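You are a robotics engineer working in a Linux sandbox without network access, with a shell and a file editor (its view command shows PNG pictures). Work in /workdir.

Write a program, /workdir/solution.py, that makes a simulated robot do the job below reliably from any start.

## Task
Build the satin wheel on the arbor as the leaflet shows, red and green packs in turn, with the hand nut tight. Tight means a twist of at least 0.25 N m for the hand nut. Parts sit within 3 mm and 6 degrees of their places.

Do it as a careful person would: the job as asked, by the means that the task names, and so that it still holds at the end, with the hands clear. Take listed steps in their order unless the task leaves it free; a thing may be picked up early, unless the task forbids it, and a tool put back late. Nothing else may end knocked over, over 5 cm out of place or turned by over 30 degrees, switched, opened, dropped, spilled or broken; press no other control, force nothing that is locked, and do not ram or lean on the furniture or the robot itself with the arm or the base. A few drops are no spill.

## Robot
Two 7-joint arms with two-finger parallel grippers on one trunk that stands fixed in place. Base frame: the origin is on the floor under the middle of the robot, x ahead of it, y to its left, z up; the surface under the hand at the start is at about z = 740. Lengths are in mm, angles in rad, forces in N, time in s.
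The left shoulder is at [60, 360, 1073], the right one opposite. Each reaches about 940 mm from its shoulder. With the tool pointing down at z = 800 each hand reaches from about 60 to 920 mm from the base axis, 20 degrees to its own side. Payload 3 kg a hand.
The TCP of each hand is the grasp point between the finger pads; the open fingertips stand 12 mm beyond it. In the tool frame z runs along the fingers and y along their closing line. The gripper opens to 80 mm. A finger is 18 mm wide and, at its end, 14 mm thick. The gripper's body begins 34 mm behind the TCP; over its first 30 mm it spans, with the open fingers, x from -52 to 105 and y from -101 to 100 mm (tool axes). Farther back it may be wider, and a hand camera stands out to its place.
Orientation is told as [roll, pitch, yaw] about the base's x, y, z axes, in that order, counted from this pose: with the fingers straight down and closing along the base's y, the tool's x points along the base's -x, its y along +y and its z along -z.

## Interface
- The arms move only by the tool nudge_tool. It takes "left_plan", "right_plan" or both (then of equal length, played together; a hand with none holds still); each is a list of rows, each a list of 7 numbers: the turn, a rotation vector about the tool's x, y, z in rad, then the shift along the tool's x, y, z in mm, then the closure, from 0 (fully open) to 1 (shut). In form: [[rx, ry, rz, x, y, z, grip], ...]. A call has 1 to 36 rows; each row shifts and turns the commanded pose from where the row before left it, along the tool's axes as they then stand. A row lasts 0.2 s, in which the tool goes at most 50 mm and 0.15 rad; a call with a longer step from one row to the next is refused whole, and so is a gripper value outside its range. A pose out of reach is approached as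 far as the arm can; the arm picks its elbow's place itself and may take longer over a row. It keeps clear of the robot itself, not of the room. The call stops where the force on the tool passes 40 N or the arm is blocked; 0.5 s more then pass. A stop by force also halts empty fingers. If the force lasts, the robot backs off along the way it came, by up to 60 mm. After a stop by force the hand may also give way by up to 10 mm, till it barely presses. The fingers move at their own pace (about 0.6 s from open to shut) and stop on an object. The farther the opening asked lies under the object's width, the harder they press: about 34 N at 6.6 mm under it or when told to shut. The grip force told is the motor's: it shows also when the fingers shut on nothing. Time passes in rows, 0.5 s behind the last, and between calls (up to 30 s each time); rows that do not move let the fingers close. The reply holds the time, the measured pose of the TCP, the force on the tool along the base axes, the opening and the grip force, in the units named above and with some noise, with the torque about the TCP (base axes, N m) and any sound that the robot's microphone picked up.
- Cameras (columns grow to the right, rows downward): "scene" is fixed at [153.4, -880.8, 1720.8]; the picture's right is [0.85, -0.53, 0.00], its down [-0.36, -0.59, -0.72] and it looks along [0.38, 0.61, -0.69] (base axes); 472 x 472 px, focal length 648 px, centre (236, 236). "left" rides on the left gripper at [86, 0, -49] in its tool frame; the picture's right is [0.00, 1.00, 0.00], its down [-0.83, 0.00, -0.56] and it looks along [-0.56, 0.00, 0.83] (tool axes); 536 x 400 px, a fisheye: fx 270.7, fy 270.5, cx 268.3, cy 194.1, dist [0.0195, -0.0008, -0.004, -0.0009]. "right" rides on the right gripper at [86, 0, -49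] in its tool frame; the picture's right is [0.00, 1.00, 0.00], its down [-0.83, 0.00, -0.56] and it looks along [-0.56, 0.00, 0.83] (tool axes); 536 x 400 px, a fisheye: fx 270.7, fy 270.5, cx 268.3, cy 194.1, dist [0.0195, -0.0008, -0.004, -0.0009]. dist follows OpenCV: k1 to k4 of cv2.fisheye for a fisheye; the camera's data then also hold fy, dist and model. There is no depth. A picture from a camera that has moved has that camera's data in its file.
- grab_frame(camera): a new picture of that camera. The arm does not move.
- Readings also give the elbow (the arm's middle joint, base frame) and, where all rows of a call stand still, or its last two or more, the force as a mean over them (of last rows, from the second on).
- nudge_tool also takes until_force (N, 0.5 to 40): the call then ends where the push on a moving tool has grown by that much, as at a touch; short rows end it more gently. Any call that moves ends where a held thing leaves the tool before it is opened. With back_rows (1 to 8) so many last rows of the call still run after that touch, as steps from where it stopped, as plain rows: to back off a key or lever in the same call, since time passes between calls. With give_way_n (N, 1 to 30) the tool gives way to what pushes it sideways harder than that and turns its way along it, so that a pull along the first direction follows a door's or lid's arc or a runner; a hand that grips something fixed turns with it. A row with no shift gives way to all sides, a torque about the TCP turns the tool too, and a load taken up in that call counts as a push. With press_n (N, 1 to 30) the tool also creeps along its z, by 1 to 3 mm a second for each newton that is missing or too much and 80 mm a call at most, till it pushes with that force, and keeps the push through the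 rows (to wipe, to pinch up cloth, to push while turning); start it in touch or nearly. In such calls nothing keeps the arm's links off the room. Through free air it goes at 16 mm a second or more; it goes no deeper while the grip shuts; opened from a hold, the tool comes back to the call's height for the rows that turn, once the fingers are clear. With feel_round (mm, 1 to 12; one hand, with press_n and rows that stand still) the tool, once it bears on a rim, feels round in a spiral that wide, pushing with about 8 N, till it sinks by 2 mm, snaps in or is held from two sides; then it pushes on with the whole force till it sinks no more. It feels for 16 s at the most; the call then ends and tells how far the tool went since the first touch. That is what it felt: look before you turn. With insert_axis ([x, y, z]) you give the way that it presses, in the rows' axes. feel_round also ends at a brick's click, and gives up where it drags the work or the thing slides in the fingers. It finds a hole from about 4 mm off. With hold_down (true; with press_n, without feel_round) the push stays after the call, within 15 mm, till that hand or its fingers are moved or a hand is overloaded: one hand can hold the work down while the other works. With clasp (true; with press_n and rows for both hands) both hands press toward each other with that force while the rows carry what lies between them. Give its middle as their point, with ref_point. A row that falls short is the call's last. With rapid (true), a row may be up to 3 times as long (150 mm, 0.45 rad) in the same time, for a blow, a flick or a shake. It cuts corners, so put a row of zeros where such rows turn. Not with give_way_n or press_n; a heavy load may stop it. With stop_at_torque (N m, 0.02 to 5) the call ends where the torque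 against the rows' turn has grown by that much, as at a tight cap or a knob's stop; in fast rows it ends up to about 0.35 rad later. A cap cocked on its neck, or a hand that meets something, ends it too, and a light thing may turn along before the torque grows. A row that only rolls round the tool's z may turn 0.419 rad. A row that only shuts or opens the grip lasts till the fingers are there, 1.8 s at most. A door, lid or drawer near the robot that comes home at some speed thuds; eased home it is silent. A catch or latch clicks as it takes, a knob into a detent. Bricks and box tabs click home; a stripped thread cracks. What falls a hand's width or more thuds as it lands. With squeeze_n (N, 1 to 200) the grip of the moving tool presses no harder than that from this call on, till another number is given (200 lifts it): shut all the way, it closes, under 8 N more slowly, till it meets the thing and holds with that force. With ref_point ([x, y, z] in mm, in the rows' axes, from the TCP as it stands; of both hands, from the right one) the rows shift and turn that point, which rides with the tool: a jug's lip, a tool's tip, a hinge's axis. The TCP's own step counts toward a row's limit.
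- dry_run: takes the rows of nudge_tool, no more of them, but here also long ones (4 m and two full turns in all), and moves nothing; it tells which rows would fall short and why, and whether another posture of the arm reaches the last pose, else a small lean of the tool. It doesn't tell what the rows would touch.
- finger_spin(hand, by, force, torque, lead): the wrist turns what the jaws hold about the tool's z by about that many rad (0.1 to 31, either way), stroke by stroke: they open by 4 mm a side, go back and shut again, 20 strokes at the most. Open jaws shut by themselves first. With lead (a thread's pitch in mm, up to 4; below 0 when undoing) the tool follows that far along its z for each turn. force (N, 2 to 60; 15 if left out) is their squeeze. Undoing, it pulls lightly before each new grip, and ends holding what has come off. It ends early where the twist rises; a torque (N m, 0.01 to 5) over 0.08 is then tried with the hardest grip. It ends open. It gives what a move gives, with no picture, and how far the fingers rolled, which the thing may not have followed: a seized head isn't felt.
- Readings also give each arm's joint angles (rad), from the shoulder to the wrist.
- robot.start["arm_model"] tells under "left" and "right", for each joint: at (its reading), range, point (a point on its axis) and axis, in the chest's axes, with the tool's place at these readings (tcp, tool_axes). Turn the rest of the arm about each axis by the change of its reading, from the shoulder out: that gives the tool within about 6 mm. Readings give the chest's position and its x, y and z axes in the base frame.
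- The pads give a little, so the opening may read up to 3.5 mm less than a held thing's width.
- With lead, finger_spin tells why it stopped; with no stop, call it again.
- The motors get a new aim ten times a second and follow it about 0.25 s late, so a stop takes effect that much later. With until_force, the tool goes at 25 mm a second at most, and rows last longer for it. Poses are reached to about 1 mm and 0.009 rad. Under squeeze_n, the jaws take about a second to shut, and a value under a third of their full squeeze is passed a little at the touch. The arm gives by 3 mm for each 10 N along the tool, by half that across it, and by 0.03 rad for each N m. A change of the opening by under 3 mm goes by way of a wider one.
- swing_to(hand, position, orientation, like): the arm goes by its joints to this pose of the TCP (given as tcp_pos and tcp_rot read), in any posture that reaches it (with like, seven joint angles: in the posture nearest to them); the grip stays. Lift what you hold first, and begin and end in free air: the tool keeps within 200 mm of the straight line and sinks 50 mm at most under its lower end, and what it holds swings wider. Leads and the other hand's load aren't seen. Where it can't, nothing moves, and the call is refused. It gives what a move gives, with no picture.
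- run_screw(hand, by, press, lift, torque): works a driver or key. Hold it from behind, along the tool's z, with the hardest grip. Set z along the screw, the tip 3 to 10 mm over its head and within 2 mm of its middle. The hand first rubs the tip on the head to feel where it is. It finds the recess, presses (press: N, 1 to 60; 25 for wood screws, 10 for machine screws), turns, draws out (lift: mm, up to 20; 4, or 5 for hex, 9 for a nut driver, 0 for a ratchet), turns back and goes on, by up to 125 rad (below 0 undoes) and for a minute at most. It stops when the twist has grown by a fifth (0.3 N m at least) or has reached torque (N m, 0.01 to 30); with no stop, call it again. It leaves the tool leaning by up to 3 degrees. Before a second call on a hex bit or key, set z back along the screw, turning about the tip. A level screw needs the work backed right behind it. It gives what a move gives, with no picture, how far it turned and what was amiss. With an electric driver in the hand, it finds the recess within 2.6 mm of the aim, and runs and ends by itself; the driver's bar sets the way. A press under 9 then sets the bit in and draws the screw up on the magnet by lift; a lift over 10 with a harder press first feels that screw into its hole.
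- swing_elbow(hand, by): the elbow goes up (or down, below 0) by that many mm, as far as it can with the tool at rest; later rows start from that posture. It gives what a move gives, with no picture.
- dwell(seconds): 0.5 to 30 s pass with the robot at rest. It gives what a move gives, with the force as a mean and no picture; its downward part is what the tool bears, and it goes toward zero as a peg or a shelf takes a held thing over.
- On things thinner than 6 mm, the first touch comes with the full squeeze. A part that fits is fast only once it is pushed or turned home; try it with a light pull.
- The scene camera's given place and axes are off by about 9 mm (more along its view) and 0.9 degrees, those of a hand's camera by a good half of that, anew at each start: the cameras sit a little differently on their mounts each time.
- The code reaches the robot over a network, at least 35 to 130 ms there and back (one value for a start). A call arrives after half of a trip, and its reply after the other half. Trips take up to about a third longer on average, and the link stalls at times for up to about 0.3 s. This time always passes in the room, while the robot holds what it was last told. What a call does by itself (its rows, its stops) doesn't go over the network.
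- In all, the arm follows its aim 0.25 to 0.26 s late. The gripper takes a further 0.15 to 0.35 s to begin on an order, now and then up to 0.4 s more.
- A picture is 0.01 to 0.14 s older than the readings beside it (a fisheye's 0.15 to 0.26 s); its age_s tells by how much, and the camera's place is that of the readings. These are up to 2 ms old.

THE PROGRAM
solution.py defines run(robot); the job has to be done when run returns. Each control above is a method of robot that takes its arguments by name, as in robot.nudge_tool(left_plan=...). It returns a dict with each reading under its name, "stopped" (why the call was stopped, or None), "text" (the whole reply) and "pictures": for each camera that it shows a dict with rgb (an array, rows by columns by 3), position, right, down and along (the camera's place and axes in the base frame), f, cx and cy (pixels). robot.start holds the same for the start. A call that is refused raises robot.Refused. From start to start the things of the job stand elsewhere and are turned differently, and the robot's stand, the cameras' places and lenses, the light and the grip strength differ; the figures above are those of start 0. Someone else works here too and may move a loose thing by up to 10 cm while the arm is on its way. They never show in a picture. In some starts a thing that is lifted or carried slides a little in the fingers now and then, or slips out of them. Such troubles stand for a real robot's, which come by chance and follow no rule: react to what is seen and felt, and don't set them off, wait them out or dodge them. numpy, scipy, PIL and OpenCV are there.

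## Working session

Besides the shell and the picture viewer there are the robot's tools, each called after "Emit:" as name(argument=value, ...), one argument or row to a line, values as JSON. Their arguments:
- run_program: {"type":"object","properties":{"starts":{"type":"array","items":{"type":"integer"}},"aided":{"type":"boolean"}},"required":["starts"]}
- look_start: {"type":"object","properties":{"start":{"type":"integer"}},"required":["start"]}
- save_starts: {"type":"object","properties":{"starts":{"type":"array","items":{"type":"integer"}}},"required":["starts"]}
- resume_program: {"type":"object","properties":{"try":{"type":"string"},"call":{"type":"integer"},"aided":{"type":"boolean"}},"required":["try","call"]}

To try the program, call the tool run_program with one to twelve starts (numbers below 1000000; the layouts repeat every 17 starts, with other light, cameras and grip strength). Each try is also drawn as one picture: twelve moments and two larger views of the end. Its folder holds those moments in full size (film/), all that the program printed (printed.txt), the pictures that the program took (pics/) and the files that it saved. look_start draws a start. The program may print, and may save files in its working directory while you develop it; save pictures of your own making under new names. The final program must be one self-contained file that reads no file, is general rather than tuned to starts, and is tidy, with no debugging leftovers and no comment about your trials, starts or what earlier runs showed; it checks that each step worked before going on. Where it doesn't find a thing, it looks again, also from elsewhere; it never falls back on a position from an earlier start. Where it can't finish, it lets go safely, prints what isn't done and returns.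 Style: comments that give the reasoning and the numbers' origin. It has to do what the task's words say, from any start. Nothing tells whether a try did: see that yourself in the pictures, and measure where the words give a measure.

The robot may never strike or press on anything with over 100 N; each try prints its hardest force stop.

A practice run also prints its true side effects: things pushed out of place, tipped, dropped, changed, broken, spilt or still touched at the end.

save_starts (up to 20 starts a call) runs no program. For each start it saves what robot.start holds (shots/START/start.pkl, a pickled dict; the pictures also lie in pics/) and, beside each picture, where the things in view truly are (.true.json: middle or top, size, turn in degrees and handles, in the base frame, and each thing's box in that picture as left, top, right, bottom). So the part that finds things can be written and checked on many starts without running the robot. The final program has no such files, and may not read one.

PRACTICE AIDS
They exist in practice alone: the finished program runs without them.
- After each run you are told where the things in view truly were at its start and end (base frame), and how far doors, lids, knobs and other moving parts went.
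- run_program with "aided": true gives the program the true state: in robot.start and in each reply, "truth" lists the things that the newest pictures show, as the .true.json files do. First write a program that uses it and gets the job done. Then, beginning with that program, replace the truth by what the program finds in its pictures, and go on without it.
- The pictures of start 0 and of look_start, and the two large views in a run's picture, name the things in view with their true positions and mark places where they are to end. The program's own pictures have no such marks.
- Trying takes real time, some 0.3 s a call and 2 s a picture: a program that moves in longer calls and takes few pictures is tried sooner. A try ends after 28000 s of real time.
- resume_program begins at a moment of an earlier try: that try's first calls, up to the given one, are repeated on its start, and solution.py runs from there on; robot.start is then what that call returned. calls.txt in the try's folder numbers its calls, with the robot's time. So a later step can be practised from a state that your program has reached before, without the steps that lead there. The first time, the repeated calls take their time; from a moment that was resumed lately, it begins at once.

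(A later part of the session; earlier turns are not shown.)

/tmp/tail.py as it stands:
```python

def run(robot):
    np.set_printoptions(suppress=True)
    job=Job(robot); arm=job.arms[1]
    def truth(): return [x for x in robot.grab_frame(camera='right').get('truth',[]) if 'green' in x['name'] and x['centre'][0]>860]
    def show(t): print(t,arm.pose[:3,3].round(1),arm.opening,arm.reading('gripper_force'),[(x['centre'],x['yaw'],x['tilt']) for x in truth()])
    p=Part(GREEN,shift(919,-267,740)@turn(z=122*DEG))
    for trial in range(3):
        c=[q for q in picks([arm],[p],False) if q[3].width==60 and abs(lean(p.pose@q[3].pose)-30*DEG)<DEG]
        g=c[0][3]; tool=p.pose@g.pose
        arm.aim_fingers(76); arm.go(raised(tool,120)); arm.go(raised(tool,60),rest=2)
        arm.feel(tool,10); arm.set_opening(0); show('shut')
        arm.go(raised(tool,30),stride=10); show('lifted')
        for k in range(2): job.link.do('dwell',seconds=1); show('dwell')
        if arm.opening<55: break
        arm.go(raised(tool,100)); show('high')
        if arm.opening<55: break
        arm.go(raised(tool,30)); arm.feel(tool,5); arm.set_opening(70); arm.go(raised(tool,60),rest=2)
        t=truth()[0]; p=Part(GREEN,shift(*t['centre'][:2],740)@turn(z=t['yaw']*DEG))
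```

```bash
cd /workdir && ls dev dev/src && wc -l dev/src/* && cat dev/build.sh && cat dev/harness.py
```

```text
dev:
ba.py
build.sh
cal0.pkl
cam.py
cases.py
cl.py
drops.py
ed.py
harness.py
layouts.py
lib.py
logs.py
mot.py
ortho.py
overview.py
replay.py
src
src_old
src_v2
src_v3
t1.py
t10.py
t11.py
t12.py
t13.py
t14.py
t15.py
t16.py
t17.py
t18.py
t19.py
t2.py
t20.py
t21.py
t22.py
t23.py
t24.py
t25.py
t26.py
t27.py
t28.py
t29.py
t3.py
t30.py
t31.py
t4.py
t5.py
t6.py
t7.py
t8.py
t9.py
tail_collect.py
tail_survey.py
tail_test.py

dev/src:
10_base.py
20_view.py
30_fit.py
35_parts.py
40_find.py
50_arm.py
60_plan.py
80_job.py
  177 dev/src/10_base.py
  131 dev/src/20_view.py
  100 dev/src/30_fit.py
  248 dev/src/35_parts.py
  261 dev/src/40_find.py
  219 dev/src/50_arm.py
  223 dev/src/60_plan.py
  462 dev/src/80_job.py
 1821 total
#!/bin/bash
# usage: build.sh tail.py ...
cd /workdir; cat dev/src/*.py "$@" > solution.py; python3 -m py_compile solution.py


# ======== development harness (not part of the final program) ========
import pickle, time, os, traceback
_TXT=open('debug.txt','w')
def dbg(*a): print(*a,file=_TXT,flush=True)
def _pack(r):
    r=dict(r)
    if r.get('pictures'):
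        r['pictures']={k:dict(p,rgb=cv2.imencode('.png',np.asarray(p['rgb']))[1]) for k,p in r['pictures'].items()}
    return r
def _unpack(r):
    r=dict(r)
    if r.get('pictures'):
        r['pictures']={k:dict(p,rgb=cv2.imdecode(p['rgb'],1)) for k,p in r['pictures'].items()}
    return r
def _read(path):
    out=[]
    with open(path,'rb') as f:
        while True:
            try: out.append(pickle.load(f))
            except EOFError: return out
class Recorder:
    def __init__(self,robot,old=()):
        self.real=robot; self.Refused=robot.Refused; self.old=list(old); self.f=open('rec.pkl','wb'); self.n=0
        self.start=_unpack(self.old.pop(0)[2]) if self.old else robot.start
        pickle.dump(('start',{},_pack(self.start)),self.f); self.truth=self.start.get('truth')
    def __getattr__(self,control):
        def call(**k):
            t0=time.time()
            if self.old:
                c,_,r=self.old.pop(0); assert c==control,(self.n,c,control); r=_unpack(r)
            else: r=getattr(self.real,control)(**k)
            self.n+=1; pickle.dump((control,k,_pack(r)),self.f); self.f.flush()
            h=k.get('hand') or k.get('camera') or ('left' if 'left_plan' in k else 'right')
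            extra=[l for l in r['text'].split('\n') if l and not l.startswith(('left_','right_','chest','clock'))]
            if control=='grab_frame': self.truth=r.get('truth'); dbg(self.n,'look',h)
            elif control=='dry_run':
                if 'fall short' in r['text']: dbg(self.n,'dry',h,r['text'][:400])
            else: dbg(self.n,control[:5],h[0],r['clock'],len(k.get(h+'_plan',[])),r[h+'_tcp_pos'],r[h+'_tcp_rot'],'F',r[h+'_wrist_force'],'w',r[h+'_grip_width'],{a:b for a,b in k.items() if 'plan' not in a} or '',extra or '')
            return r
        return call
_setback=Setback.__init__
class Quit(Exception): pass
_SB=[]; _BENCHES=[]
def _sb(self,*a):
    dbg('SETBACK',*a,[f.name for f in traceback.extract_stack()[-6:-1]]); Exception.__init__(self,*a); _SB.append((a,len(_JOB[0].todo)))
    b=_JOB[0].bench; pp=lambda p:(p.kind.name,p.pose)
    _BENCHES.append((_REC[0].n,a[0],dict(arbor=b.arbor,leaflet=b.leaflet,racks=b.racks,loose=[pp(p) for p in b.loose],rings=[pp(p) for p in b.rings],packs={k:v.name for k,v in b.packs.items()}),[k.name for k in _JOB[0].todo])); pickle.dump(_BENCHES,open('benches.pkl','wb'))
    if len(_SB)>=3 and len(set(_SB[-3:]))==1 and "held" not in a[0] or sum(s[1]==_SB[-1][1] for s in _SB)>6: raise Quit(a)
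_JOB=[]; _ji=Job.__init__
def _j(self,r): _JOB.append(self); _ji(self,r)
Job.__init__=_j
Setback.__init__=_sb
_NAMES={'wheel flange':'flange','slotted hub':'hub','red fleece pack':'red pack','green fleece pack':'green pack','brass collar':'brass collar','hand nut':'hand nut'}
_REC=[]
def _vs(part):
    T=[t for t in (_REC[0].truth or []) if _NAMES.get(t['name'])==part.kind.name]
    out=f"{part.middle.round(1)} yaw {heading(part.pose)/DEG:.1f} lean {lean(part.pose)/DEG:.1f}"
    if T:
        t=min(T,key=lambda t:np.linalg.norm(part.middle-t['centre'])); out+=f" ERR {(part.middle-t['centre']).round(1)} dyaw {wrap(heading(part.pose)/DEG-t['yaw'],part.kind.period/DEG) if part.kind.period else 0:.1f} tilt {t['tilt']}"
    return out
_refine=refine
def refine(part,views,blockers,spread,*a,**k):
    p0=part.pose; r=_refine(part,views,blockers,spread,*a,**k); who=traceback.extract_stack()[-2].name
    if who!='identify': dbg('   fit',who,part.kind.name,round(float(r),2),'moved',(between(p0,part.pose)*[1,1,1,57.3,57.3,57.3]).round(1),_vs(part))
    return r
_take=Job.take
def _tk(self,plan):
    dbg('PLAN',plan.part.kind.name,plan.part.middle.round(),plan.arm.name,'mount' if plan.mounting else 'restage',plan.place.pose[:3,3].round(),'slot',plan.place.slot,'w',plan.grasp.width,plan.opening,'tilt',round(lean(plan.part.pose@plan.grasp.pose)/DEG),round(lean(plan.place.pose@plan.grasp.pose)/DEG))
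    return _take(self,plan)
Job.take=_tk
_tw=Job.turn_wheel
def _t(self,a): dbg('TURN',round(a/DEG,1)); return _tw(self,a)
Job.turn_wheel=_t
_ts=Job.take_stock
def _s(self,v):
    _ts(self,v); dbg('STOCK',[(p.kind.name[:3],*p.middle.round().astype(int).tolist(),round(lean(p.pose)/DEG)) for p in self.bench.loose],'racks',len(self.bench.racks))
Job.take_stock=_s
_run=run
def run(robot):
    np.set_printoptions(suppress=True)
    old=()
    if os.path.exists('/workdir/dev/resume.txt'):
        name,n=open('/workdir/dev/resume.txt').read().split(); old=_read(f'/workdir/runs/{name}/rec.pkl')[:int(n)+1]
    _REC.append(Recorder(robot,old))
    try: _run(_REC[0])
    except Quit as q: print('harness quit',q)
    print('cpu',round(time.process_time()),'calls',_REC[0].n)
```

```bash
cd /workdir && cat dev/src/10_base* dev/src/20_view* dev/src/30_fit*
```

```text
import collections
import copy
import functools
import itertools
import math

import cv2
import numpy as np
from scipy import ndimage
from scipy.optimize import least_squares
from scipy.spatial.transform import Rotation

# ----------------------------------------------------------------------------
# Poses and solids (mm and rad; a pose is a 4 x 4 matrix)
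# ----------------------------------------------------------------------------

UP = np.array([0.0, 0.0, 1.0])
DEG = math.pi / 180
FINGERS_DOWN = np.diag([-1.0, 1.0, -1.0, 1.0])  # the tool at roll = pitch = yaw = 0


def shift(x=0.0, y=0.0, z=0.0):
    pose = np.eye(4)
    pose[:3, 3] = x, y, z
    return pose


def turn(x=0.0, y=0.0, z=0.0):
    """The pose of a rotation vector."""
    pose = np.eye(4)
    pose[:3, :3] = cv2.Rodrigues(np.array([x, y, z], float))[0]
    return pose


def step(six):
    return shift(*six[:3]) @ turn(*six[3:])


def between(a, b):
    """Shift and rotation vector that lead from pose a to pose b, in a's axes."""
    rel = inverse(a) @ b
    return np.r_[rel[:3, 3], Rotation.from_matrix(rel[:3, :3]).as_rotvec()]


def inverse(pose):
    out = np.eye(4)
    out[:3, :3] = pose[:3, :3].T
    out[:3, 3] = -pose[:3, :3].T @ pose[:3, 3]
    return out


def raised(pose, by):
    return shift(z=by) @ pose


def at_height(pose, z):
    return raised(pose, z - pose[2, 3])


def apply(pose, points):
    return np.asarray(points, float) @ pose[:3, :3].T + pose[:3, 3]


def unit(v):
    return v / (np.linalg.norm(v, axis=-1, keepdims=True) + 1e-12)


def wrap(angle, period=2 * math.pi):
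    return (angle + period / 2) % period - period / 2


def heading(pose):
    return math.atan2(pose[1, 0], pose[0, 0])


def lean(pose):
    """Angle between the pose's z axis and the vertical, whichever end is up."""
    return math.acos(min(1.0, abs(pose[2, 2])))


def apart(a, b):
    return float(np.linalg.norm(a[:3, 3] - b[:3, 3]))


def askew(a, b):
    """The angle by which two poses differ."""
    return math.acos(np.clip(((a[:3, :3] * b[:3, :3]).sum() - 1) / 2, -1, 1))


def circle(radius, z, count=48):
    a = np.arange(count) * 2 * math.pi / count
    return np.c_[radius * np.cos(a), radius * np.sin(a), np.full(count, float(z))]


def lattice(xs, ys, z):
    return np.stack(np.meshgrid(xs, ys, [z], indexing="ij"), axis=-1)[:, :, 0]


class Solid:
    """A box, or a cylinder about its z axis."""

    def __init__(self, pose, half, rounded=False):
        self.pose, self.half, self.rounded = pose, np.array(half, float), rounded
        self.middle, self.extent = pose[:3, 3], np.abs(pose[:3, :3]) @ self.half

    @staticmethod
    def box(xs, ys, zs):
        span = np.sort([xs, ys, zs], axis=1)
        return Solid(shift(*span.mean(axis=1)), (span[:, 1] - span[:, 0]) / 2)

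    @staticmethod
    def cylinder(radius, low, high):
        return Solid(shift(z=(low + high) / 2), (radius, radius, (high - low) / 2), True)

    def at(self, pose):
        return Solid(pose @ self.pose, self.half, self.rounded)

    def distance(self, points):
        """Signed distance of points from the surface."""
        q = np.abs((points - self.pose[:3, 3]) @ self.pose[:3, :3])
        if self.rounded:
            q = np.stack([np.hypot(q[..., 0], q[..., 1]), q[..., 2]], axis=-1) - self.half[1:]
        else:
            q = q - self.half
        return np.linalg.norm(np.maximum(q, 0), axis=-1) + np.minimum(q.max(axis=-1), 0)

    def corners(self):
        if self.rounded:
            own = np.vstack([circle(self.half[0], s * self.half[2]) for s in (-1, 1)])
        else:
            own = np.array(list(itertools.product((-1, 1), repeat=3))) * self.half
        return apply(self.pose, own)

    def skin(self, spacing):
        """Points all over the surface."""
        grid = np.stack(np.meshgrid(*[np.linspace(-1, 1, math.ceil(2 * h / spacing) + 1)
                                      for h in self.half]), axis=-1).reshape(-1, 3)
        grid = grid[np.abs(grid).max(axis=1) > 0.999]
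        if self.rounded:
            grid[:, :2] = unit(grid[:, :2]) * np.abs(grid[:, :2]).max(axis=1, keepdims=True)
        return apply(self.pose, grid * self.half)

    def hides(self, eye, points):
        """Whether the solid lies between the eye and each point."""
        back = inverse(self.pose)
        start, way = apply(back, eye), (points - eye) @ self.pose[:3, :3] + 1e-9
        ends = np.stack([(-self.half - start) / way, (self.half - start) / way])
        first, last = ends.min(axis=0).max(axis=-1), ends.max(axis=0).min(axis=-1)
        if self.rounded:
            a, b = (way[:, :2] ** 2).sum(axis=1), way[:, :2] @ start[:2]
            root = np.sqrt(np.maximum(b * b - a * (start[:2] @ start[:2] - self.half[0] ** 2), 0))
            first, last = np.maximum(first, (-b - root) / a), np.minimum(last, (-b + root) / a)
        return (first < last) & (first < 1) & (last > 0)


def hidden(eye, points, solids):
    """Whether any of the solids lies between the eye and each point."""
    out = np.zeros(len(points), bool)
    if len(points):
        low, high = np.minimum(points.min(axis=0), eye), np.maximum(points.max(axis=0), eye)
        for solid in solids:
            if (solid.middle + solid.extent > low).all() and (solid.middle - solid.extent < high).all():
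                out |= solid.hides(eye, points)
    return out


def room(points, solids, plenty=25.0):
    """The least distance between the points and the solids; more than plenty is not told."""
    low, high = points.min(axis=0) - plenty, points.max(axis=0) + plenty
    least = plenty
    for solid in solids:
        if (solid.middle + solid.extent > low).all() and (solid.middle - solid.extent < high).all():
            near = points[(np.abs(points - solid.middle) < solid.extent + plenty).all(axis=1)]
            least = solid.distance(near).min(initial=least)
    return least


# ----------------------------------------------------------------------------
# The hand
# ----------------------------------------------------------------------------

TABLE_Z = 740.0  # from the task
FULL_OPENING = 80.0
TIP = 12.0       # the fingertips stand this far beyond the TCP


def finger_solids(opening):
    """Pad, slanted middle and root of both fingers in the tool frame (read off side views)."""
    return [Solid.box((-x, x), (side * (opening / 2 + inner), side * (opening / 2 + outer)), zs)
            for side in (-1, 1)
            for x, inner, outer, zs in ((9, 0, 14, (-7, TIP)), (10, 8, 20, (-14, -7)),
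                                        (10.5, 12, 26, (-34, -14)))]


# The rest of the hand: palm, housing, the block on its back, the camera, the camera's
# rod and the wrist. The outer bounds are the task's, the steps are read off side views.
BODY = [Solid.box((-21, 21), (-101, 100), (-60, -34)), Solid.box((-32, 32), (-103, 103), (-108, -60)),
        Solid.box((-52, -20), (-20, 20), (-85, -46)), Solid.box((74, 110), (-18, 18), (-86, -47)),
        Solid.box((30, 76), (-8, 8), (-100, -68)), Solid.cylinder(48, -260, -108)]


# ----------------------------------------------------------------------------
# Pictures
# ----------------------------------------------------------------------------

def ramp(value, low, high):
    return np.clip((value - low) / (high - low), 0, 1)


def sample(image, pixels):
    """Bilinear values of an image at an array of (column, row) pairs."""
    flat = pixels.reshape(-1, 2).astype(np.float32)
    count = len(flat)
    flat = np.vstack([flat, np.zeros((256 - count % 256, 2), np.float32)]).reshape(-1, 256, 2)
    out = cv2.remap(image, flat, None, cv2.INTER_LINEAR, borderValue=0)
    return out.reshape((-1,) + image.shape[2:])[:count].reshape(pixels.shape[:-1] + image.shape[2:])


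class Camera:
    """A hand's fisheye: its lens, its place on the tool, and how it sees the table's colour."""

    def __init__(self, picture, tool):
        axes = np.array([picture["right"], picture["down"], picture["along"]], float).T
        told = shift(*picture["position"])
        told[:3, :3] = Rotation.from_matrix(axes).as_matrix()
        self.mount = inverse(tool) @ told  # off by several mm until it is calibrated
        self.focal = np.array([picture["f"], picture["fy"]])
        self.centre = np.array([picture["cx"], picture["cy"]])
        self.lens = np.r_[np.asarray(picture["dist"], float)[::-1], 1.0]
        # The table fills most of the work area, so the median there is its colour.
        view = View(picture, self, tool, FULL_OPENING)
        pixels = view.project(lattice(np.arange(400, 860, 10), np.arange(-500, 500, 10), TABLE_Z))
        self.table_colour = np.median(sample(view.rgb, pixels[view.usable(pixels)]), axis=0)


class View:
    """One picture, with the pose of the tool that carried the camera."""

    def __init__(self, picture, camera, tool, opening):
        self.rgb = np.asarray(picture["rgb"], np.float32)
        self.camera, self.tool, self.opening = camera, tool, opening
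        self.maps = {}

    @property
    def pose(self):
        return self.tool @ self.camera.mount

    @property
    def eye(self):
        return self.pose[:3, 3]

    def project(self, points, pose=None):
        pose = self.pose if pose is None else pose
        q = (points - pose[:3, 3]) @ pose[:3, :3]
        off = np.hypot(q[..., 0], q[..., 1]) + 1e-9
        angle = np.minimum(np.arctan2(off, q[..., 2]), 1.5)
        bent = angle * np.polyval(self.camera.lens, angle * angle)
        return self.camera.centre + self.camera.focal * q[..., :2] * (bent / off)[..., None]

    def blank_out(self, mask, clouds):
        """A copy of the mask that is 0 over each cloud of points, and for 2 px round it."""
        mask = mask.copy()
        for cloud in clouds:
            outline = cv2.convexHull(self.project(cloud).round().astype(np.int32))
            cv2.fillConvexPoly(mask, outline, 0)
            cv2.polylines(mask, [outline], True, 0, 4)
        return mask

    def mask(self):
        """1 where the picture shows the room rather than the lens's rim, the palm or a finger."""
        mask = np.zeros(self.rgb.shape[:2], np.float32)
        cv2.circle(mask, tuple(int(c) for c in self.camera.centre), int(1.03 * self.camera.focal[0]), 1, -1)
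        mask[:4] = mask[-4:] = mask[:, :4] = mask[:, -4:] = 0
        palm = [Solid.box((-21, 21), (y, y + 25), (-60, -34)) for y in range(-100, 100, 25)]
        return self.blank_out(mask, [apply(self.tool, solid.skin(12)) for solid in finger_solids(self.opening) + palm])

    def without(self, clouds):
        other = copy.copy(self)
        other.mask = self.blank_out(self.mask, clouds)
        return other

    def usable(self, pixels):
        return sample(self.mask, pixels) > 0.99

    def likeness(self, colour):
        """How much each pixel looks like a material, from 0 to 1.

        Hues are log ratios against the table's colour, which takes out the lamp, the
        camera's cast and the shadows. The limits lie midway between the materials' values.
        """
        if colour not in self.maps:
            level = np.log((cv2.GaussianBlur(self.rgb, (0, 0), 0.7) + 4) / (self.camera.table_colour + 4))
            red, blue, light = level[..., 0] - level[..., 1], level[..., 2] - level[..., 1], level[..., 1]
            grey = ramp(blue - red, 0.06, 0.2) * ramp(red, -0.36, -0.26) * ramp(-blue, -0.5, -0.4)
            self.maps[colour] = {
                "red": lambda: ramp(red, 0.3, 0.7) * ramp(blue, -0.35, -0.15),
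                "green": lambda: ramp(-red, 0.3, 0.6) * ramp(-blue, -0.2, 0.0),
                "brass": lambda: ramp(-blue, 0.4, 0.8),
                "wood": lambda: ramp(-blue, 0.1, 0.25) * ramp(red, 0.05, 0.2),
                "grey": lambda: grey,
                "paper": lambda: ramp(blue - red, 0.03, 0.1),
                "black": lambda: np.maximum(grey * np.interp(-light, (0.1, 0.35, 0.8), (0, 0.6, 1)),
                                            ramp(-light, 0.9, 1.4) * ramp(-abs(red), -0.35, -0.2)),
            }[colour]().astype(np.float32)
        return self.maps[colour]


# ----------------------------------------------------------------------------
# Fitting known shapes to the edges in pictures
# ----------------------------------------------------------------------------

class Edge:
    """Points on a shape's edge, each with the edge's direction and the way into the material.

    With a colour, the edge is where that material ends; without, any step in the picture.
    """

    def __init__(self, points, along, inward, colour=None):
        self.points, self.along, self.inward, self.colour = points, along, inward, colour

    def only(self, keep):
        return Edge(self.points[keep], self.along[keep], self.inward[keep], self.colour)


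def along_corners(corners, spacing):
    """Evenly spread points, and their directions, on a closed polygon."""
    sides = np.roll(corners, -1, axis=0) - corners
    ends = np.cumsum(np.linalg.norm(sides, axis=1))
    at = np.arange(spacing / 2, ends[-1], spacing)
    side = np.searchsorted(ends, at)
    along = unit(sides[side])
    return corners[side] + sides[side] - along * (ends[side] - at)[:, None], along


def silhouette(corners, eye, colour, spacing):
    """The outline of the corners' convex hull, seen from the eye."""
    middle = corners.mean(axis=0)
    ahead = unit(middle - eye)
    across = unit(np.cross(ahead, [0.31, 0.95, 0.03]))
    q = (corners - eye) @ np.c_[across, np.cross(ahead, across), ahead]
    hull = cv2.convexHull((q[:, :2] / np.maximum(q[:, 2:], 1)).astype(np.float32), returnPoints=False)
    points, along = along_corners(corners[hull.ravel()], spacing)
    return Edge(points, along, unit(middle - points), colour)


def rim(corners, colour, spacing, hole=False):
    """The border of a level face, given anticlockwise; for a hole the material lies outside."""
    points, along = along_corners(corners, spacing)
    return Edge(points, along, np.cross(UP, along) * (-1 if hole else 1), colour)


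def in_picture(view, pose, edge, blockers):
    """The edge's unhidden points, their pixels and their outward normals in the picture."""
    world = apply(pose, edge.points)
    edge = edge.only(view.usable(view.project(world)) & ~hidden(view.eye, world, blockers))
    pixels, ahead, inside = (view.project(apply(pose, edge.points + 0.3 * way))
                             for way in (0, edge.along, edge.inward))
    normals = unit((ahead - pixels)[:, ::-1] * [1, -1])
    normals *= -np.sign(((inside - pixels) * normals).sum(axis=1))[:, None]
    return edge, pixels, normals


class Sighting:
    """Where one picture really shows an edge: for each point, a line in the picture."""

    def __init__(self, view, pose, edge, blockers, reach):
        edge, pixels, normals = in_picture(view, pose, edge, blockers)
        offsets = np.arange(-reach - 4, reach + 2.1, 0.5)
        scan = pixels[:, None] + offsets[:, None] * normals[:, None]
        slope = np.linalg.norm(ndimage.gaussian_filter1d(sample(view.rgb, scan), 1.3, axis=1, order=1), axis=2)
        merit = np.sqrt(slope)
        if edge.colour:
            # The material has to end here: gone 2 px outside, and there 2 px inside, or 4 px
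            # where a bright background bleeds into a shadow.
            like = sample(view.likeness(edge.colour), scan)
            inside = np.maximum(np.roll(like, 4, axis=1), 0.7 * np.roll(like, 8, axis=1))
            merit = merit * np.maximum(inside - np.roll(like, -4, axis=1) - 0.25, 0)
        peak = (slope >= np.roll(slope, 1, axis=1)) & (slope > np.roll(slope, -1, axis=1)) & (slope > 0.8)
        merit *= peak * view.usable(scan) * (np.abs(offsets) <= reach) * np.exp(-0.5 * (offsets / reach) ** 2)
        rows = np.flatnonzero(merit.max(axis=1) > 0)
        best = merit[rows].argmax(axis=1)
        before, top, after = (slope[rows, best + k] for k in (-1, 0, 1))
        self.offsets = offsets[best] + 0.25 * (after - before) / (2 * top - before - after)
        self.view, self.colour, self.sought = view, edge.colour, len(pixels)
        self.points, self.normals = edge.points[rows], normals[rows]
        self.lines = (pixels[rows] * self.normals).sum(axis=1) + self.offsets

    def misses(self, pose, camera=None):
        return (self.view.project(apply(pose, self.points), camera) * self.normals).sum(axis=1) - self.lines


def solve(misses, spread, scale, start=None):
    """The numbers that bring the misses (px) to zero, each kept within about its spread.

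    One Gauss-Newton step with Cauchy weights: misses well over the scale count as outliers.
    """
    start = np.zeros(len(spread)) if start is None else start
    now, x = misses(start), start / spread
    slopes = np.stack([misses(start + 1e-3 * nudge) - now for nudge in np.diag(spread)], axis=1) * 1e3
    at_zero = now - slopes @ x
    for _ in range(8):
        # Neighbouring points share their errors, so each one counts for a fraction only.
        weights = 0.5 / (scale ** 2 + (at_zero + slopes @ x) ** 2)
        x = np.linalg.solve(slopes.T @ (slopes * weights[:, None]) + np.eye(len(x)), -slopes.T @ (weights * at_zero))
    return x * spread
```

```bash
cd /workdir && cat dev/src/35_parts*
```

```text
# ----------------------------------------------------------------------------
# The things of the job. Sizes were measured in close views; z = 0 is the underside.
# ----------------------------------------------------------------------------

PLATE_Z, SHOULDER_Z, SHAFT_Z, STUD_Z = 10.5, 45.0, 115.0, 135.0
BOLTS = [Solid.cylinder(6, 0, 15).at(shift(x, y)) for x in (-46, 46) for y in (-46, 46)]
ARBOR = [Solid.box((-60, 60), (-60, 60), (0, PLATE_Z)), Solid.cylinder(26, 0, 20), Solid.cylinder(20, 0, SHOULDER_Z),
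         Solid.cylinder(10, 0, SHAFT_Z), Solid.cylinder(6, 0, STUD_Z)] + BOLTS
RACK_FLOOR, RACK = 8.0, Solid.box((-92, 92), (-40, 40), (0, 17))
# The leaflet, from the middle of its foot line: a card 420 x 300 that leans back by 28 degrees.
LEAFLET = [Solid.box((0, 6), (-210, 210), (0, 301)).at(turn(y=28 * DEG)),
           Solid.box((110, 195), (-210, 210), (0, 200)), Solid.box((20, 195), (-210, 210), (0, 35))]
CHAMFER = 0.6  # at both ends of a bore


def yaws(count, period=2 * math.pi):
    return [turn(z=period * k / count) for k in range(count)]


def both_ends(height):
    """The two ways to stand for a part that is alike at the top and the bottom."""
    return [np.eye(4), shift(z=height) @ turn(x=math.pi)]


def grounded(kind, attitude, floor=0.0):
    """The pose of a part that rests over the origin in that attitude."""
    middle = attitude[:3, 2] * kind.height / 2
    return shift(-middle[0], -middle[1], floor - apply(attitude, kind.hull)[:, 2].min()) @ attitude


def tipped(angle):
    """The attitude of a part that is tipped about the y axis, with its own x axis along that one."""
    return turn(y=angle) @ turn(z=math.pi / 2)


class Grasp:
    """A pose of the tool in a part's frame, the part's width between the pads, and a cost for a weak hold."""

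    def __init__(self, pose, width, cost=0.0):
        self.pose, self.width, self.cost = pose, width, cost

    @staticmethod
    def fan(point, yaw, pitches, width, cost=0.0):
        """Grasps that pitch about one closing line, on which the pads bear 6 mm beyond the TCP."""
        return [Grasp(shift(*point) @ yaw @ turn(y=pitch * DEG) @ shift(z=6) @ FINGERS_DOWN, width, cost)
                for pitch in pitches]


# Pitches in degrees: to mount a part, to move it, and to turn it over.
SLIGHT, STEEP, ALL_ROUND = range(-24, 25, 12), range(-60, 61, 12), range(-180, 180, 6)


class Ring:
    """A round part with a bore.

    period: the turn after which it looks the same (0: any turn). sure: the share of its edges
    that has to fit for it to count as seen. stages: the attitudes, a quarter turn apart and
    the upright one first, in which it can be put down. outline: the corners of what has its
    colour; blanks: the outlines on its faces that have not.
    """

    period, sure, stages = 0.0, 0.5, 1

    def __init__(self, name, colour, radius, height, bore, grip_z):
        self.name, self.colour, self.height, self.bore, self.grip_z = name, colour, height, bore, grip_z
        self.width, self.solids = 2 * radius, [Solid.cylinder(radius, 0, height)]
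        self.hull = self.outline = self.solids[0].corners()
        self.blanks, self.ends = [circle(bore, height, 12)], both_ends(height)

    def rests(self):
        """The ways it can lie, as poses over a spot on the table: flat there or on a rack, or on its edge."""
        return [np.eye(4), shift(z=RACK_FLOOR)] + [yaw @ grounded(self, tipped(90 * DEG)) for yaw in yaws(12, math.pi)]

    @functools.lru_cache(None)
    def grasps(self, mounting):
        return [grasp for yaw in yaws(24)
                for grasp in Grasp.fan((0, 0, self.grip_z), yaw, SLIGHT if mounting else STEEP, self.width)]

    def edges(self, eye):
        edges = [silhouette(self.outline, eye, self.colour, 2)]
        if eye[2] > self.height + 10:
            front = rim(self.outline[self.outline[:, 2] == self.height], None, 2.5)
            lower, upper = (rim(circle(self.bore, z), None, 1.5, hole=True) for z in (CHAMFER, self.height - CHAMFER))
            through = lower.points + (eye - lower.points) * self.height / eye[2]
            edges += [upper, front.only(((eye - front.points) * front.inward).sum(axis=1) < -20),
                      lower.only(np.hypot(through[:, 0], through[:, 1]) < self.bore - 1)]
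        return edges


class Nut(Ring):
    """Six lobes, 48 mm over the tips and 42 over the flats, on a steel boss."""

    period, stages = 60 * DEG, 3
    BOSS = Solid.cylinder(15, 0, 10)

    def __init__(self):
        super().__init__("hand nut", "black", 24, 26, 6.5, 16)
        a = np.arange(72) * 5 * DEG
        lobes = (22.3 + 1.7 * np.cos(6 * a))[:, None] * np.c_[np.cos(a), np.sin(a)]
        self.width, self.outline = 42, np.vstack([np.c_[lobes, np.full(72, z)] for z in (10, self.height)])
        self.solids, self.ends = [self.BOSS, Solid.cylinder(24, 10, self.height)], [np.eye(4)]
        self.blanks.append(circle(15, 0, 24))
        self.hull = np.vstack([self.outline, self.blanks[1]])

    def rests(self):
        """On either face, on two lobes, or on two lobes and the rim of the boss."""
        return ([yaw @ grounded(self, tipped(angle * DEG), floor)
                 for angle in (0, 180) for floor in (0, RACK_FLOOR) for yaw in yaws(4, self.period)]
                + [yaw @ grounded(self, tipped(angle * DEG)) for angle in (59, 90) for yaw in yaws(24)])

    @functools.lru_cache(None)
    def grasps(self, mounting):
        """To be screwed on, it is held across the flats and along the tool's axis; else also by the tips."""
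        holds = [(yaw, self.width, 0) for yaw in yaws(12)[::2]]
        holds += [] if mounting else [(yaw, 48, 1) for yaw in yaws(12)[1::2]]
        return [grasp for yaw, width, cost in holds
                for grasp in Grasp.fan((0, 0, self.grip_z), yaw, [0] if mounting else ALL_ROUND, width, cost)]

    def edges(self, eye):
        edges = super().edges(eye)
        if eye[2] < 0:
            edges = [edges[0].only(~Solid.cylinder(17, 0, 10).hides(eye, edges[0].points)),
                     rim(circle(15, CHAMFER), None, 2)]
        return edges


class Hub(Ring):
    """Its polished side mirrors the table, so only its top has a colour of its own."""

    period, sure = 45 * DEG, 0.75
    CHAMBER = 20.8  # from the axis to the middle of a slot's wide part

    def __init__(self):
        super().__init__("hub", "grey", 29, 40, 10.4, 31)
        self.outline = circle(29, self.height)
        slot = [(28.9, -2.3), (24.3, -2.3), (24.3, -4.5), (17.3, -4.5)]
        slot = np.c_[slot + [(x, -y) for x, y in slot[::-1]], np.full(8, self.height)]
        self.top = np.vstack([apply(yaw, np.vstack([slot, self.outline[1:6]])) for yaw in yaws(8)])

    def rests(self):
        return super().rests()[:2]

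    def edges(self, eye):
        side = silhouette(self.hull, eye, None, 2.5)
        return [rim(self.top, None, 1.5), side.only(side.points[:, 2] < self.height - 1)]


class Pack:
    """Fleece sheets in a clamp with a T-shaped foot; x runs from the foot to the fleece's end."""

    period, sure, stages, length, width, height = 2 * math.pi, 0.6, 2, 60.0, 16.0, 39.0
    FLEECE = Solid.box((-10.3, 30), (-7.8, 7.8), (0, 39))
    CLAMP = Solid.box((-17, -10.3), (-5.9, 5.9), (0, 39))
    HEAD = Solid.box((-30, -24), (-4, 4), (3.2, 35.8))  # without its tapered ends
    solids, blanks, ends = [FLEECE, CLAMP, HEAD], [], both_ends(height)

    def __init__(self, colour):
        self.name, self.colour = colour + " pack", colour
        self.hull = np.vstack([solid.corners() for solid in self.solids])
        # The sheets' edges are rounded.
        self.outline = np.vstack([Solid(self.FLEECE.pose, half).corners()
                                  for half in self.FLEECE.half - 0.6 * (1 - np.eye(3))])

    def rests(self):
        """Upright or on its side, on the table or a rack; or with one end or one edge up on something.

        The fleece is a square slab, so these leave open at which of its edges the foot is.
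        """
        ways = [shift(z=z) @ turn(*np.multiply(attitude, DEG)) @ inverse(self.FLEECE.pose) for z, attitude in (
            (19.5, (0, 0)), (27.5, (0, 0)), (27, (0, 17)), (27, (0, -17)),
            (8, (90, 0)), (21, (90, 0)), (16, (65, 0)), (16, (115, 0)))]
        return [yaw @ way for way in ways for yaw in yaws(12, math.pi)]

    @functools.lru_cache(None)
    def grasps(self, mounting):
        """By the fleece's sides: deep for a firm hold, or high up for the narrow gaps between two packs.

        To be mounted, the foot has to face the camera. Held by its ends instead, a pack that
        lies on its side can be stood up by pitching the tool; held across, it can at least be moved.
        """
        holds = [((12, 0, 23), np.eye(4), self.width, 0), ((10, 0, 30), np.eye(4), self.width, 0.6)]
        if mounting:
            return [grasp for point, way, *rest in holds for grasp in Grasp.fan(point, way, SLIGHT, *rest)]
        holds += [((10, 0, 19.5), turn(x=90 * DEG), self.height, 1.8)]
        holds += [((0, 0, z), turn(z=90 * DEG), self.length, cost) for z, cost in ((19.5, 1.8), (10, 2.4), (29, 2.4))]
        return [grasp for point, way, *rest in holds for flip in yaws(2)
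                for grasp in Grasp.fan(point, way @ flip, ALL_ROUND, *rest)]

    def edges(self, eye):
        # Seen from the foot's side, too little of the fleece shows beside the clamp to tell its colour.
        fleece = silhouette(self.outline, eye, self.colour, 2)
        edges = [fleece.only(~hidden(eye, fleece.points, [Solid(self.CLAMP.pose, (3, 8, 19)), self.HEAD]))]
        near = np.linalg.norm(eye) < 200  # only then are the foot's edges some pixels apart
        for order, spacing in (([1, 3, 7, 5], 0.7), ([0, 4, 6, 2], 0.7), ([0, 1, 5, 4], 2), ([2, 6, 7, 3], 2)):
            face = self.CLAMP.corners()[order]  # the clamp's top, bottom and sides
            outward = unit(face.mean(axis=0) - self.CLAMP.middle)
            if (eye - face[0]) @ outward > 15:
                points, along = along_corners(face, spacing)
                border = Edge(points, along, np.cross(along, outward))
                seam = border.only(border.inward[:, 0] < -0.5)
                edges.append(Edge(seam.points, seam.along, -seam.inward, self.colour))
                edges += [border] if near else []
        if near:
            head = silhouette(self.HEAD.corners(), eye, None, 1.2)
            edges.append(head.only((head.points[:, 2] < 35) & ~hidden(eye, head.points, self.solids[:2])))
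        return edges


FLANGE = Ring("flange", "black", 29, 10, 10.4, 7.5)
COLLAR = Ring("brass collar", "brass", 16, 12, 10.6, 7.5)
HUB, NUT, RED, GREEN = Hub(), Nut(), Pack("red"), Pack("green")


class Part:
    def __init__(self, kind, pose):
        self.kind, self.pose = kind, pose

    @property
    def middle(self):
        return apply(self.pose, UP * self.kind.height / 2)

    @property
    def solids(self):
        return placed(self.kind.solids, self.pose)

    @property
    def skin(self):
        return np.vstack([solid.skin(8) for solid in self.solids])

    @property
    def lowest(self):
        return apply(self.pose, self.kind.hull)[:, 2].min()

    @property
    def tip(self):
        """The angle by which it is off upright."""
        return math.acos(np.clip(self.pose[2, 2], -1, 1))

    def right_way_up(self):
        """Tell the pose with its z axis up, if the part is alike at both ends."""
        self.pose = max((self.pose @ end for end in self.kind.ends), key=lambda pose: pose[2, 2])
        return self


def placed(solids, pose):
    return [solid.at(pose) for solid in solids]
```

```bash
cd /workdir && cat dev/src/40_find*
```

```text
# ----------------------------------------------------------------------------
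# Finding things on the table
# ----------------------------------------------------------------------------

CELL = 3.0
PLAN_X, PLAN_Y = np.arange(300, 1020, CELL), np.arange(-700, 700, CELL)


def plan(views, colour, z):
    """A map of the level z: how much the pictures agree that the material is there."""
    spots = lattice(PLAN_X, PLAN_Y, z)
    total, weight = np.zeros(spots.shape[:2]), np.full(spots.shape[:2], 1e-6)
    for view in views:
        steep = unit(view.eye - spots)[..., 2]
        near = steep > 0.5  # flatter sights could meet the other hand
        pixels = view.project(spots[near])
        share = view.usable(pixels) * steep[near] ** 3
        total[near] += share * sample(view.likeness(colour), pixels)
        weight[near] += share
    return (total / weight).astype(np.float32)


def peaks(chart, blur, least):
    """Places in a plan where the material is densest, the best first."""
    smooth = cv2.GaussianBlur(chart, (0, 0), blur / CELL)
    i, j = np.nonzero((smooth == ndimage.maximum_filter(smooth, 7)) & (smooth > least))
    return [np.array([PLAN_X[i[k]], PLAN_Y[j[k]], TABLE_Z]) for k in np.argsort(-smooth[i, j])]


def best_place(chart, inside, around, angles):
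    """Score and pose at which a plan is fullest under one box and emptiest in a larger one round it."""
    axis = np.arange(-240, 241, CELL)
    found = []
    for angle in angles:
        spots = apply(turn(z=-angle), lattice(axis, axis, 1))
        core = inside.distance(spots) < 0
        band = (around.distance(spots) < 0) & ~core
        match = cv2.filter2D(chart, -1, core / core.sum() - band / band.sum())
        i, j = np.unravel_index(match.argmax(), match.shape)
        found.append((match[i, j], shift(PLAN_X[i], PLAN_Y[j], TABLE_Z) @ turn(z=angle)))
    return max(found, key=lambda item: item[0])


def find_arbor(views):
    score, pose = best_place(plan(views, "grey", TABLE_Z + PLATE_Z), ARBOR[0], Solid.box((-80, 80), (-80, 80), (0, 2)),
                             np.arange(-45, 45, 7.5) * DEG)
    return pose if score > 0.5 else None


def find_leaflet(views):
    """It faces the robot, and its foot line parts paper from table."""
    score, pose = best_place(plan(views, "paper", TABLE_Z), Solid.box((0, 21), (-210, 210), (0, 2)),
                             Solid.box((-21, 21), (-235, 235), (0, 2)), np.arange(-20, 21, 2) * DEG)
    return pose if score > 0.4 else None


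def find_racks(views):
    chart, racks = plan(views, "wood", TABLE_Z + RACK_FLOOR), []
    while True:
        score, pose = best_place(chart, RACK, Solid.box((-104, 104), (-52, 52), (0, 2)), np.arange(0, 180, 3) * DEG)
        if score < 0.3:
            return racks
        racks.append(pose)
        chart[RACK.at(pose).distance(lattice(PLAN_X, PLAN_Y, TABLE_Z + 1)) < 10] = 0


def arbor_edges(eye):
    """The arbor's sharp edges as the eye sees them; the plate's come first.

    Only the plate's far edges are used: at the near ones its side blurs into its shadow.
    """
    plate = rim(apply(turn(z=45 * DEG), circle(59 * math.sqrt(2), PLATE_Z, 4)), "grey", 4)
    plate = plate.only(((eye - plate.points) * plate.inward).sum(axis=1) > 0)
    shoulder = rim(circle(20.1, SHOULDER_Z - 0.4), None, 2)
    shaft = silhouette(Solid.cylinder(10, SHOULDER_Z, SHAFT_Z - 2).corners(), eye, None, 3)
    return [plate.only(~Solid.cylinder(23, 0, STUD_Z).hides(eye, plate.points)),
            shoulder.only(~Solid.cylinder(10.2, SHOULDER_Z + 0.5, STUD_Z).hides(eye, shoulder.points)),
            shaft.only(np.abs(shaft.along[:, 2]) > 0.9), rim(circle(4.95, STUD_Z), None, 1.5)]


def calibrate(views, arbor):
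    """Fit the camera's mount and the arbor's place together, from views all round the arbor.

    Returns the arbor's pose and the share of its edges that the pictures then confirm.
    """
    camera = views[0].camera
    for reach in (24, 16, 12, 8, 5, 3, 2, 2):
        # While the error is large, only the plate's edges cannot be mistaken for others.
        sightings = [Sighting(view, arbor, edge, [], reach) for view in views
                     for edge in arbor_edges(apply(inverse(arbor), view.eye))[:1 if reach > 6 else None]]

        def moved(x):
            return arbor @ shift(x[6], x[7]) @ turn(z=x[8])

        x = solve(lambda x: np.concatenate([s.misses(moved(x), s.view.pose @ step(x[:6])) for s in sightings]),
                     np.array([5, 5, 8, 0.02, 0.02, 0.02, 8, 8, 0.05]), 0.2 * reach)
        camera.mount, arbor = camera.mount @ step(x[:6]), moved(x)
    return arbor, sum((np.abs(s.misses(arbor)) < 1).sum() for s in sightings) / sum(s.sought for s in sightings)


def refine(part, views, blockers, spread, reaches=(6, 4, 3, 2, 2), axes=None):
    """Move a part to where the pictures show its edges. Returns the share of them that fit.

    spread: how far it may be off in shift and turn, along the given axes (else the base's).
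    """
    frame = shift(*part.middle)
    frame[:3, :3] = np.eye(3) if axes is None else axes[:3, :3]
    own, total = inverse(frame) @ part.pose, np.zeros(6)
    # The shapes are true to about 0.25 mm, which from close by is no longer lost in a pixel.
    slack = 0.75 + 0.25 * max(view.camera.focal[0] / np.linalg.norm(view.eye - part.middle) for view in views)
    for reach in reaches:
        sightings = []
        for view in views:
            edges = part.kind.edges(apply(inverse(part.pose), view.eye))
            coloured = [edge for edge in edges if edge.colour]
            # Far from the fit, an edge of no particular colour is easily taken for another.
            sightings += [Sighting(view, part.pose, edge, blockers, reach * slack)
                          for edge in (coloured if coloured and reach > 3 else edges)]
        total = solve(lambda x: np.concatenate([s.misses(frame @ step(x) @ own) for s in sightings]),
                      np.array(spread) + 1e-4, 0.25 * reach * slack, total)
        part.pose = frame @ step(total) @ own
    judged = [s for s in sightings if s.colour] or sightings
    fitting = sum((np.abs(s.misses(part.pose)) < 1.2 * slack).sum() for s in judged)
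    return fitting / max(20, sum(s.sought for s in judged))


class Patch:
    """The table round a spot as one picture shows it: above 0 where it has the colour, below where not."""

    STEP, SIZE, SLIDE = 1.5, 40, 12  # mm a cell; cells from the middle of a template, and beyond it

    def __init__(self, view, spot, colour):
        self.eye, self.spot = view.eye, spot
        axis = np.arange(-self.SIZE - self.SLIDE, self.SIZE + self.SLIDE + 1) * self.STEP
        pixels = view.project(spot + lattice(axis, axis, 0))
        # Missing colour counts for less than present colour, as a pack's foot can hide half of its fleece.
        self.evidence = ((sample(view.likeness(colour), pixels) - 0.33) * view.usable(pixels)).astype(np.float32)

    def response(self, part):
        """How much colour the part's silhouette covers, for each slide of it over the patch."""
        image, outline = np.zeros((2 * self.SIZE + 1,) * 2, np.float32), apply(part.pose, part.kind.outline)
        blanks = [apply(part.pose, blank) for blank in part.kind.blanks]
        facing = [blank for blank in blanks if (blank.mean(axis=0) - part.middle) @ (self.eye - part.middle) > 0]
        for corners in [outline] + facing:
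            flat = self.eye + (corners - self.eye) * (self.spot[2] - self.eye[2]) / (corners[:, 2:] - self.eye[2])
            cells = ((flat - self.spot)[:, 1::-1] / self.STEP + self.SIZE) * 16
            cv2.fillConvexPoly(image, cv2.convexHull(cells.round().astype(np.int32)), int(corners is outline), shift=4)
        return cv2.matchTemplate(self.evidence, image, cv2.TM_CCORR)


def best_views(views, spot, count=4):
    """The nearest of the views that look down steeply on the spot."""
    good = [view for view in views if unit(view.eye - spot)[2] > 0.65 and view.usable(view.project(spot))]
    return sorted(good, key=lambda view: np.linalg.norm(view.eye - spot) / unit(view.eye - spot)[2])[:count]


def guesses(kinds, views, spot):
    """Parts whose silhouettes explain the colour near a spot: the best first, one for each way to lie."""
    patches = [Patch(view, spot + UP * kinds[0].outline[:, 2].mean(), kinds[0].colour) for view in views]
    scored, best = [], {}
    for part in (Part(kind, shift(*spot) @ rest) for kind in kinds for rest in kind.rests()):
        response = sum(patch.response(part) for patch in patches)
        cell = np.array(np.unravel_index(response.argmax(), response.shape))
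        scored.append((response.max(), Part(part.kind, shift(*(cell - Patch.SLIDE) * Patch.STEP) @ part.pose)))
    for score, part in sorted(scored, key=lambda item: -item[0]):
        if score > 0:
            best.setdefault((part.kind, *part.pose[2].round(2)[2:]), part)
    return list(best.values())


def turn_hub(hub, views, blockers):
    """Set the hub's turn: its slots are darker than the lands between them."""
    ring = apply(hub.pose, circle(Hub.CHAMBER, HUB.height, 96))
    wave, total = np.exp(2j * math.pi * 8 * np.arange(96) / 96), 0
    for view in views:
        pixels = view.project(ring)
        seen = view.usable(pixels) & ~hidden(view.eye, ring, blockers)
        if seen.any():
            level = np.log(sample(view.rgb, pixels[seen]).sum(axis=1) + 10)
            total += (level.mean() - level) @ wave[seen]
    hub.pose = hub.pose @ turn(z=np.angle(total) / 8)


def bare_foot(pack, views):
    """How much the top of a pack's clamp looks like metal."""
    faces = pack.pose[2, :3]
    half = np.where(np.abs(faces) == np.abs(faces).max(), 0, Pack.CLAMP.half - 1.5)
    top = Pack.CLAMP.middle + np.sign(faces) * (half == 0) * Pack.CLAMP.half
    points = apply(pack.pose, Solid(shift(*top), half).skin(3))
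    return np.mean([sample(view.likeness("grey"), view.project(points)).mean() for view in views])


def turn_pack(pack, views):
    """Put the foot at that edge of the fleece where metal shows, and the pack's z up if it stands."""
    ways = [Part(pack.kind, pack.pose @ Pack.FLEECE.pose @ turn(y=k * math.pi / 2) @ inverse(Pack.FLEECE.pose))
            for k in range(4)]
    pack.pose = max(ways, key=lambda way: bare_foot(way, views) - (way.lowest < TABLE_Z - 8)).right_way_up().pose


# Spreads for refine. Between the pads a part can only slide and pitch, along the tool's axes.
ANYHOW, ON_ITS_FLOOR = (6, 6, 5, 0.15, 0.15, 0.15), (6, 6, 0, 0, 0, 0.15)
ON_THE_ARBOR, IN_THE_FINGERS = (0.4, 0.4, 5, 0.02, 0.02, 0.1), np.array([4, 0.3, 4, 0.01, 0.15, 0.01])
FROM_CLOSE = (9, 6, 4, 3, 2, 2)  # its reaches for a picture from about 100 mm, where 1 mm is 3 px


def pin_down(part, views, bench):
    """Turn a guess into a pose. Returns the share of the edges that fit, and the part."""
    blockers = bench.fixtures()
    if part.kind is HUB:
        turn_hub(part, views, blockers)
    if isinstance(part.kind, Pack):
        refine(part, views, blockers, ANYHOW, (6, 4, 3))
        turn_pack(part, views)
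    share = refine(part, views, blockers, ANYHOW)
    if part.right_way_up().tip < 8 * DEG:
        # Level, it most likely stands on what is under it; knowing that sharpens the rest.
        level = Part(part.kind, shift(*part.middle[:2], bench.floor_under(part.middle)) @ turn(z=heading(part.pose)))
        level_share = refine(level, views, blockers, ON_ITS_FLOOR)
        if level_share > share - 0.1:
            return level_share, level
    # Few things lie aslant, and none sinks into the table.
    return share - 0.05 - 0.5 * ramp(TABLE_Z - part.lowest, 3, 8), part


def identify(kinds, views, spot, bench):
    """Fits of the best guesses at a spot, until one is beyond doubt."""
    views, fits = best_views(views, spot + 10 * UP), []
    for part in guesses(kinds, views, spot)[:3] if views else []:
        fits.append(pin_down(part, views, bench))
        if fits[-1][0] > 0.9:
            break
    return fits


def find_parts(views, bench, wanted):
    """The loose parts that the views show: the clearest ones, as many as are wanted of each kind."""
    found, solids, wanted = [], bench.blockers(), list(wanted)
    # A fixture hides what is behind it and lends its colour to what is before it; the low plate lends only grey.
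    tall = [solid.skin(20) for solid in solids if solid.middle[2] > TABLE_Z + 8]
    views = [view.without(tall) for view in views]
    for kinds, blur, least in (((RED,), 5, 0.3), ((GREEN,), 5, 0.3), ((COLLAR,), 8, 0.2),
                               ((FLANGE, NUT), 13, 0.22), ((HUB,), 13, 0.35)):
        if not set(kinds) & set(wanted):
            continue
        if HUB in kinds:
            views = [view.without([ARBOR[0].at(bench.arbor).skin(20)]) for view in views]
        for spot in peaks(plan(views, kinds[0].colour, TABLE_Z + kinds[0].outline[:, 2].mean()), blur, least):
            known = solids + [solid for share, part in found if share > 0.8 for solid in part.solids]
            if abs(spot[1]) < 600 and room(spot[None] + 20 * UP, known) > 3:
                found += identify(kinds, views, spot, bench)
    parts = []
    for share, part in sorted(found, key=lambda item: -item[0]):
        # What would stand inside another thing is a picture on the leaflet, or a part seen twice.
        alone = room(part.skin, solids) > -3 and room(part.middle[None], solids) > 0
        if part.kind in wanted and share > part.kind.sure and alone:
            wanted.remove(part.kind)
            parts.append(part)
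            solids += part.solids
    return parts
```

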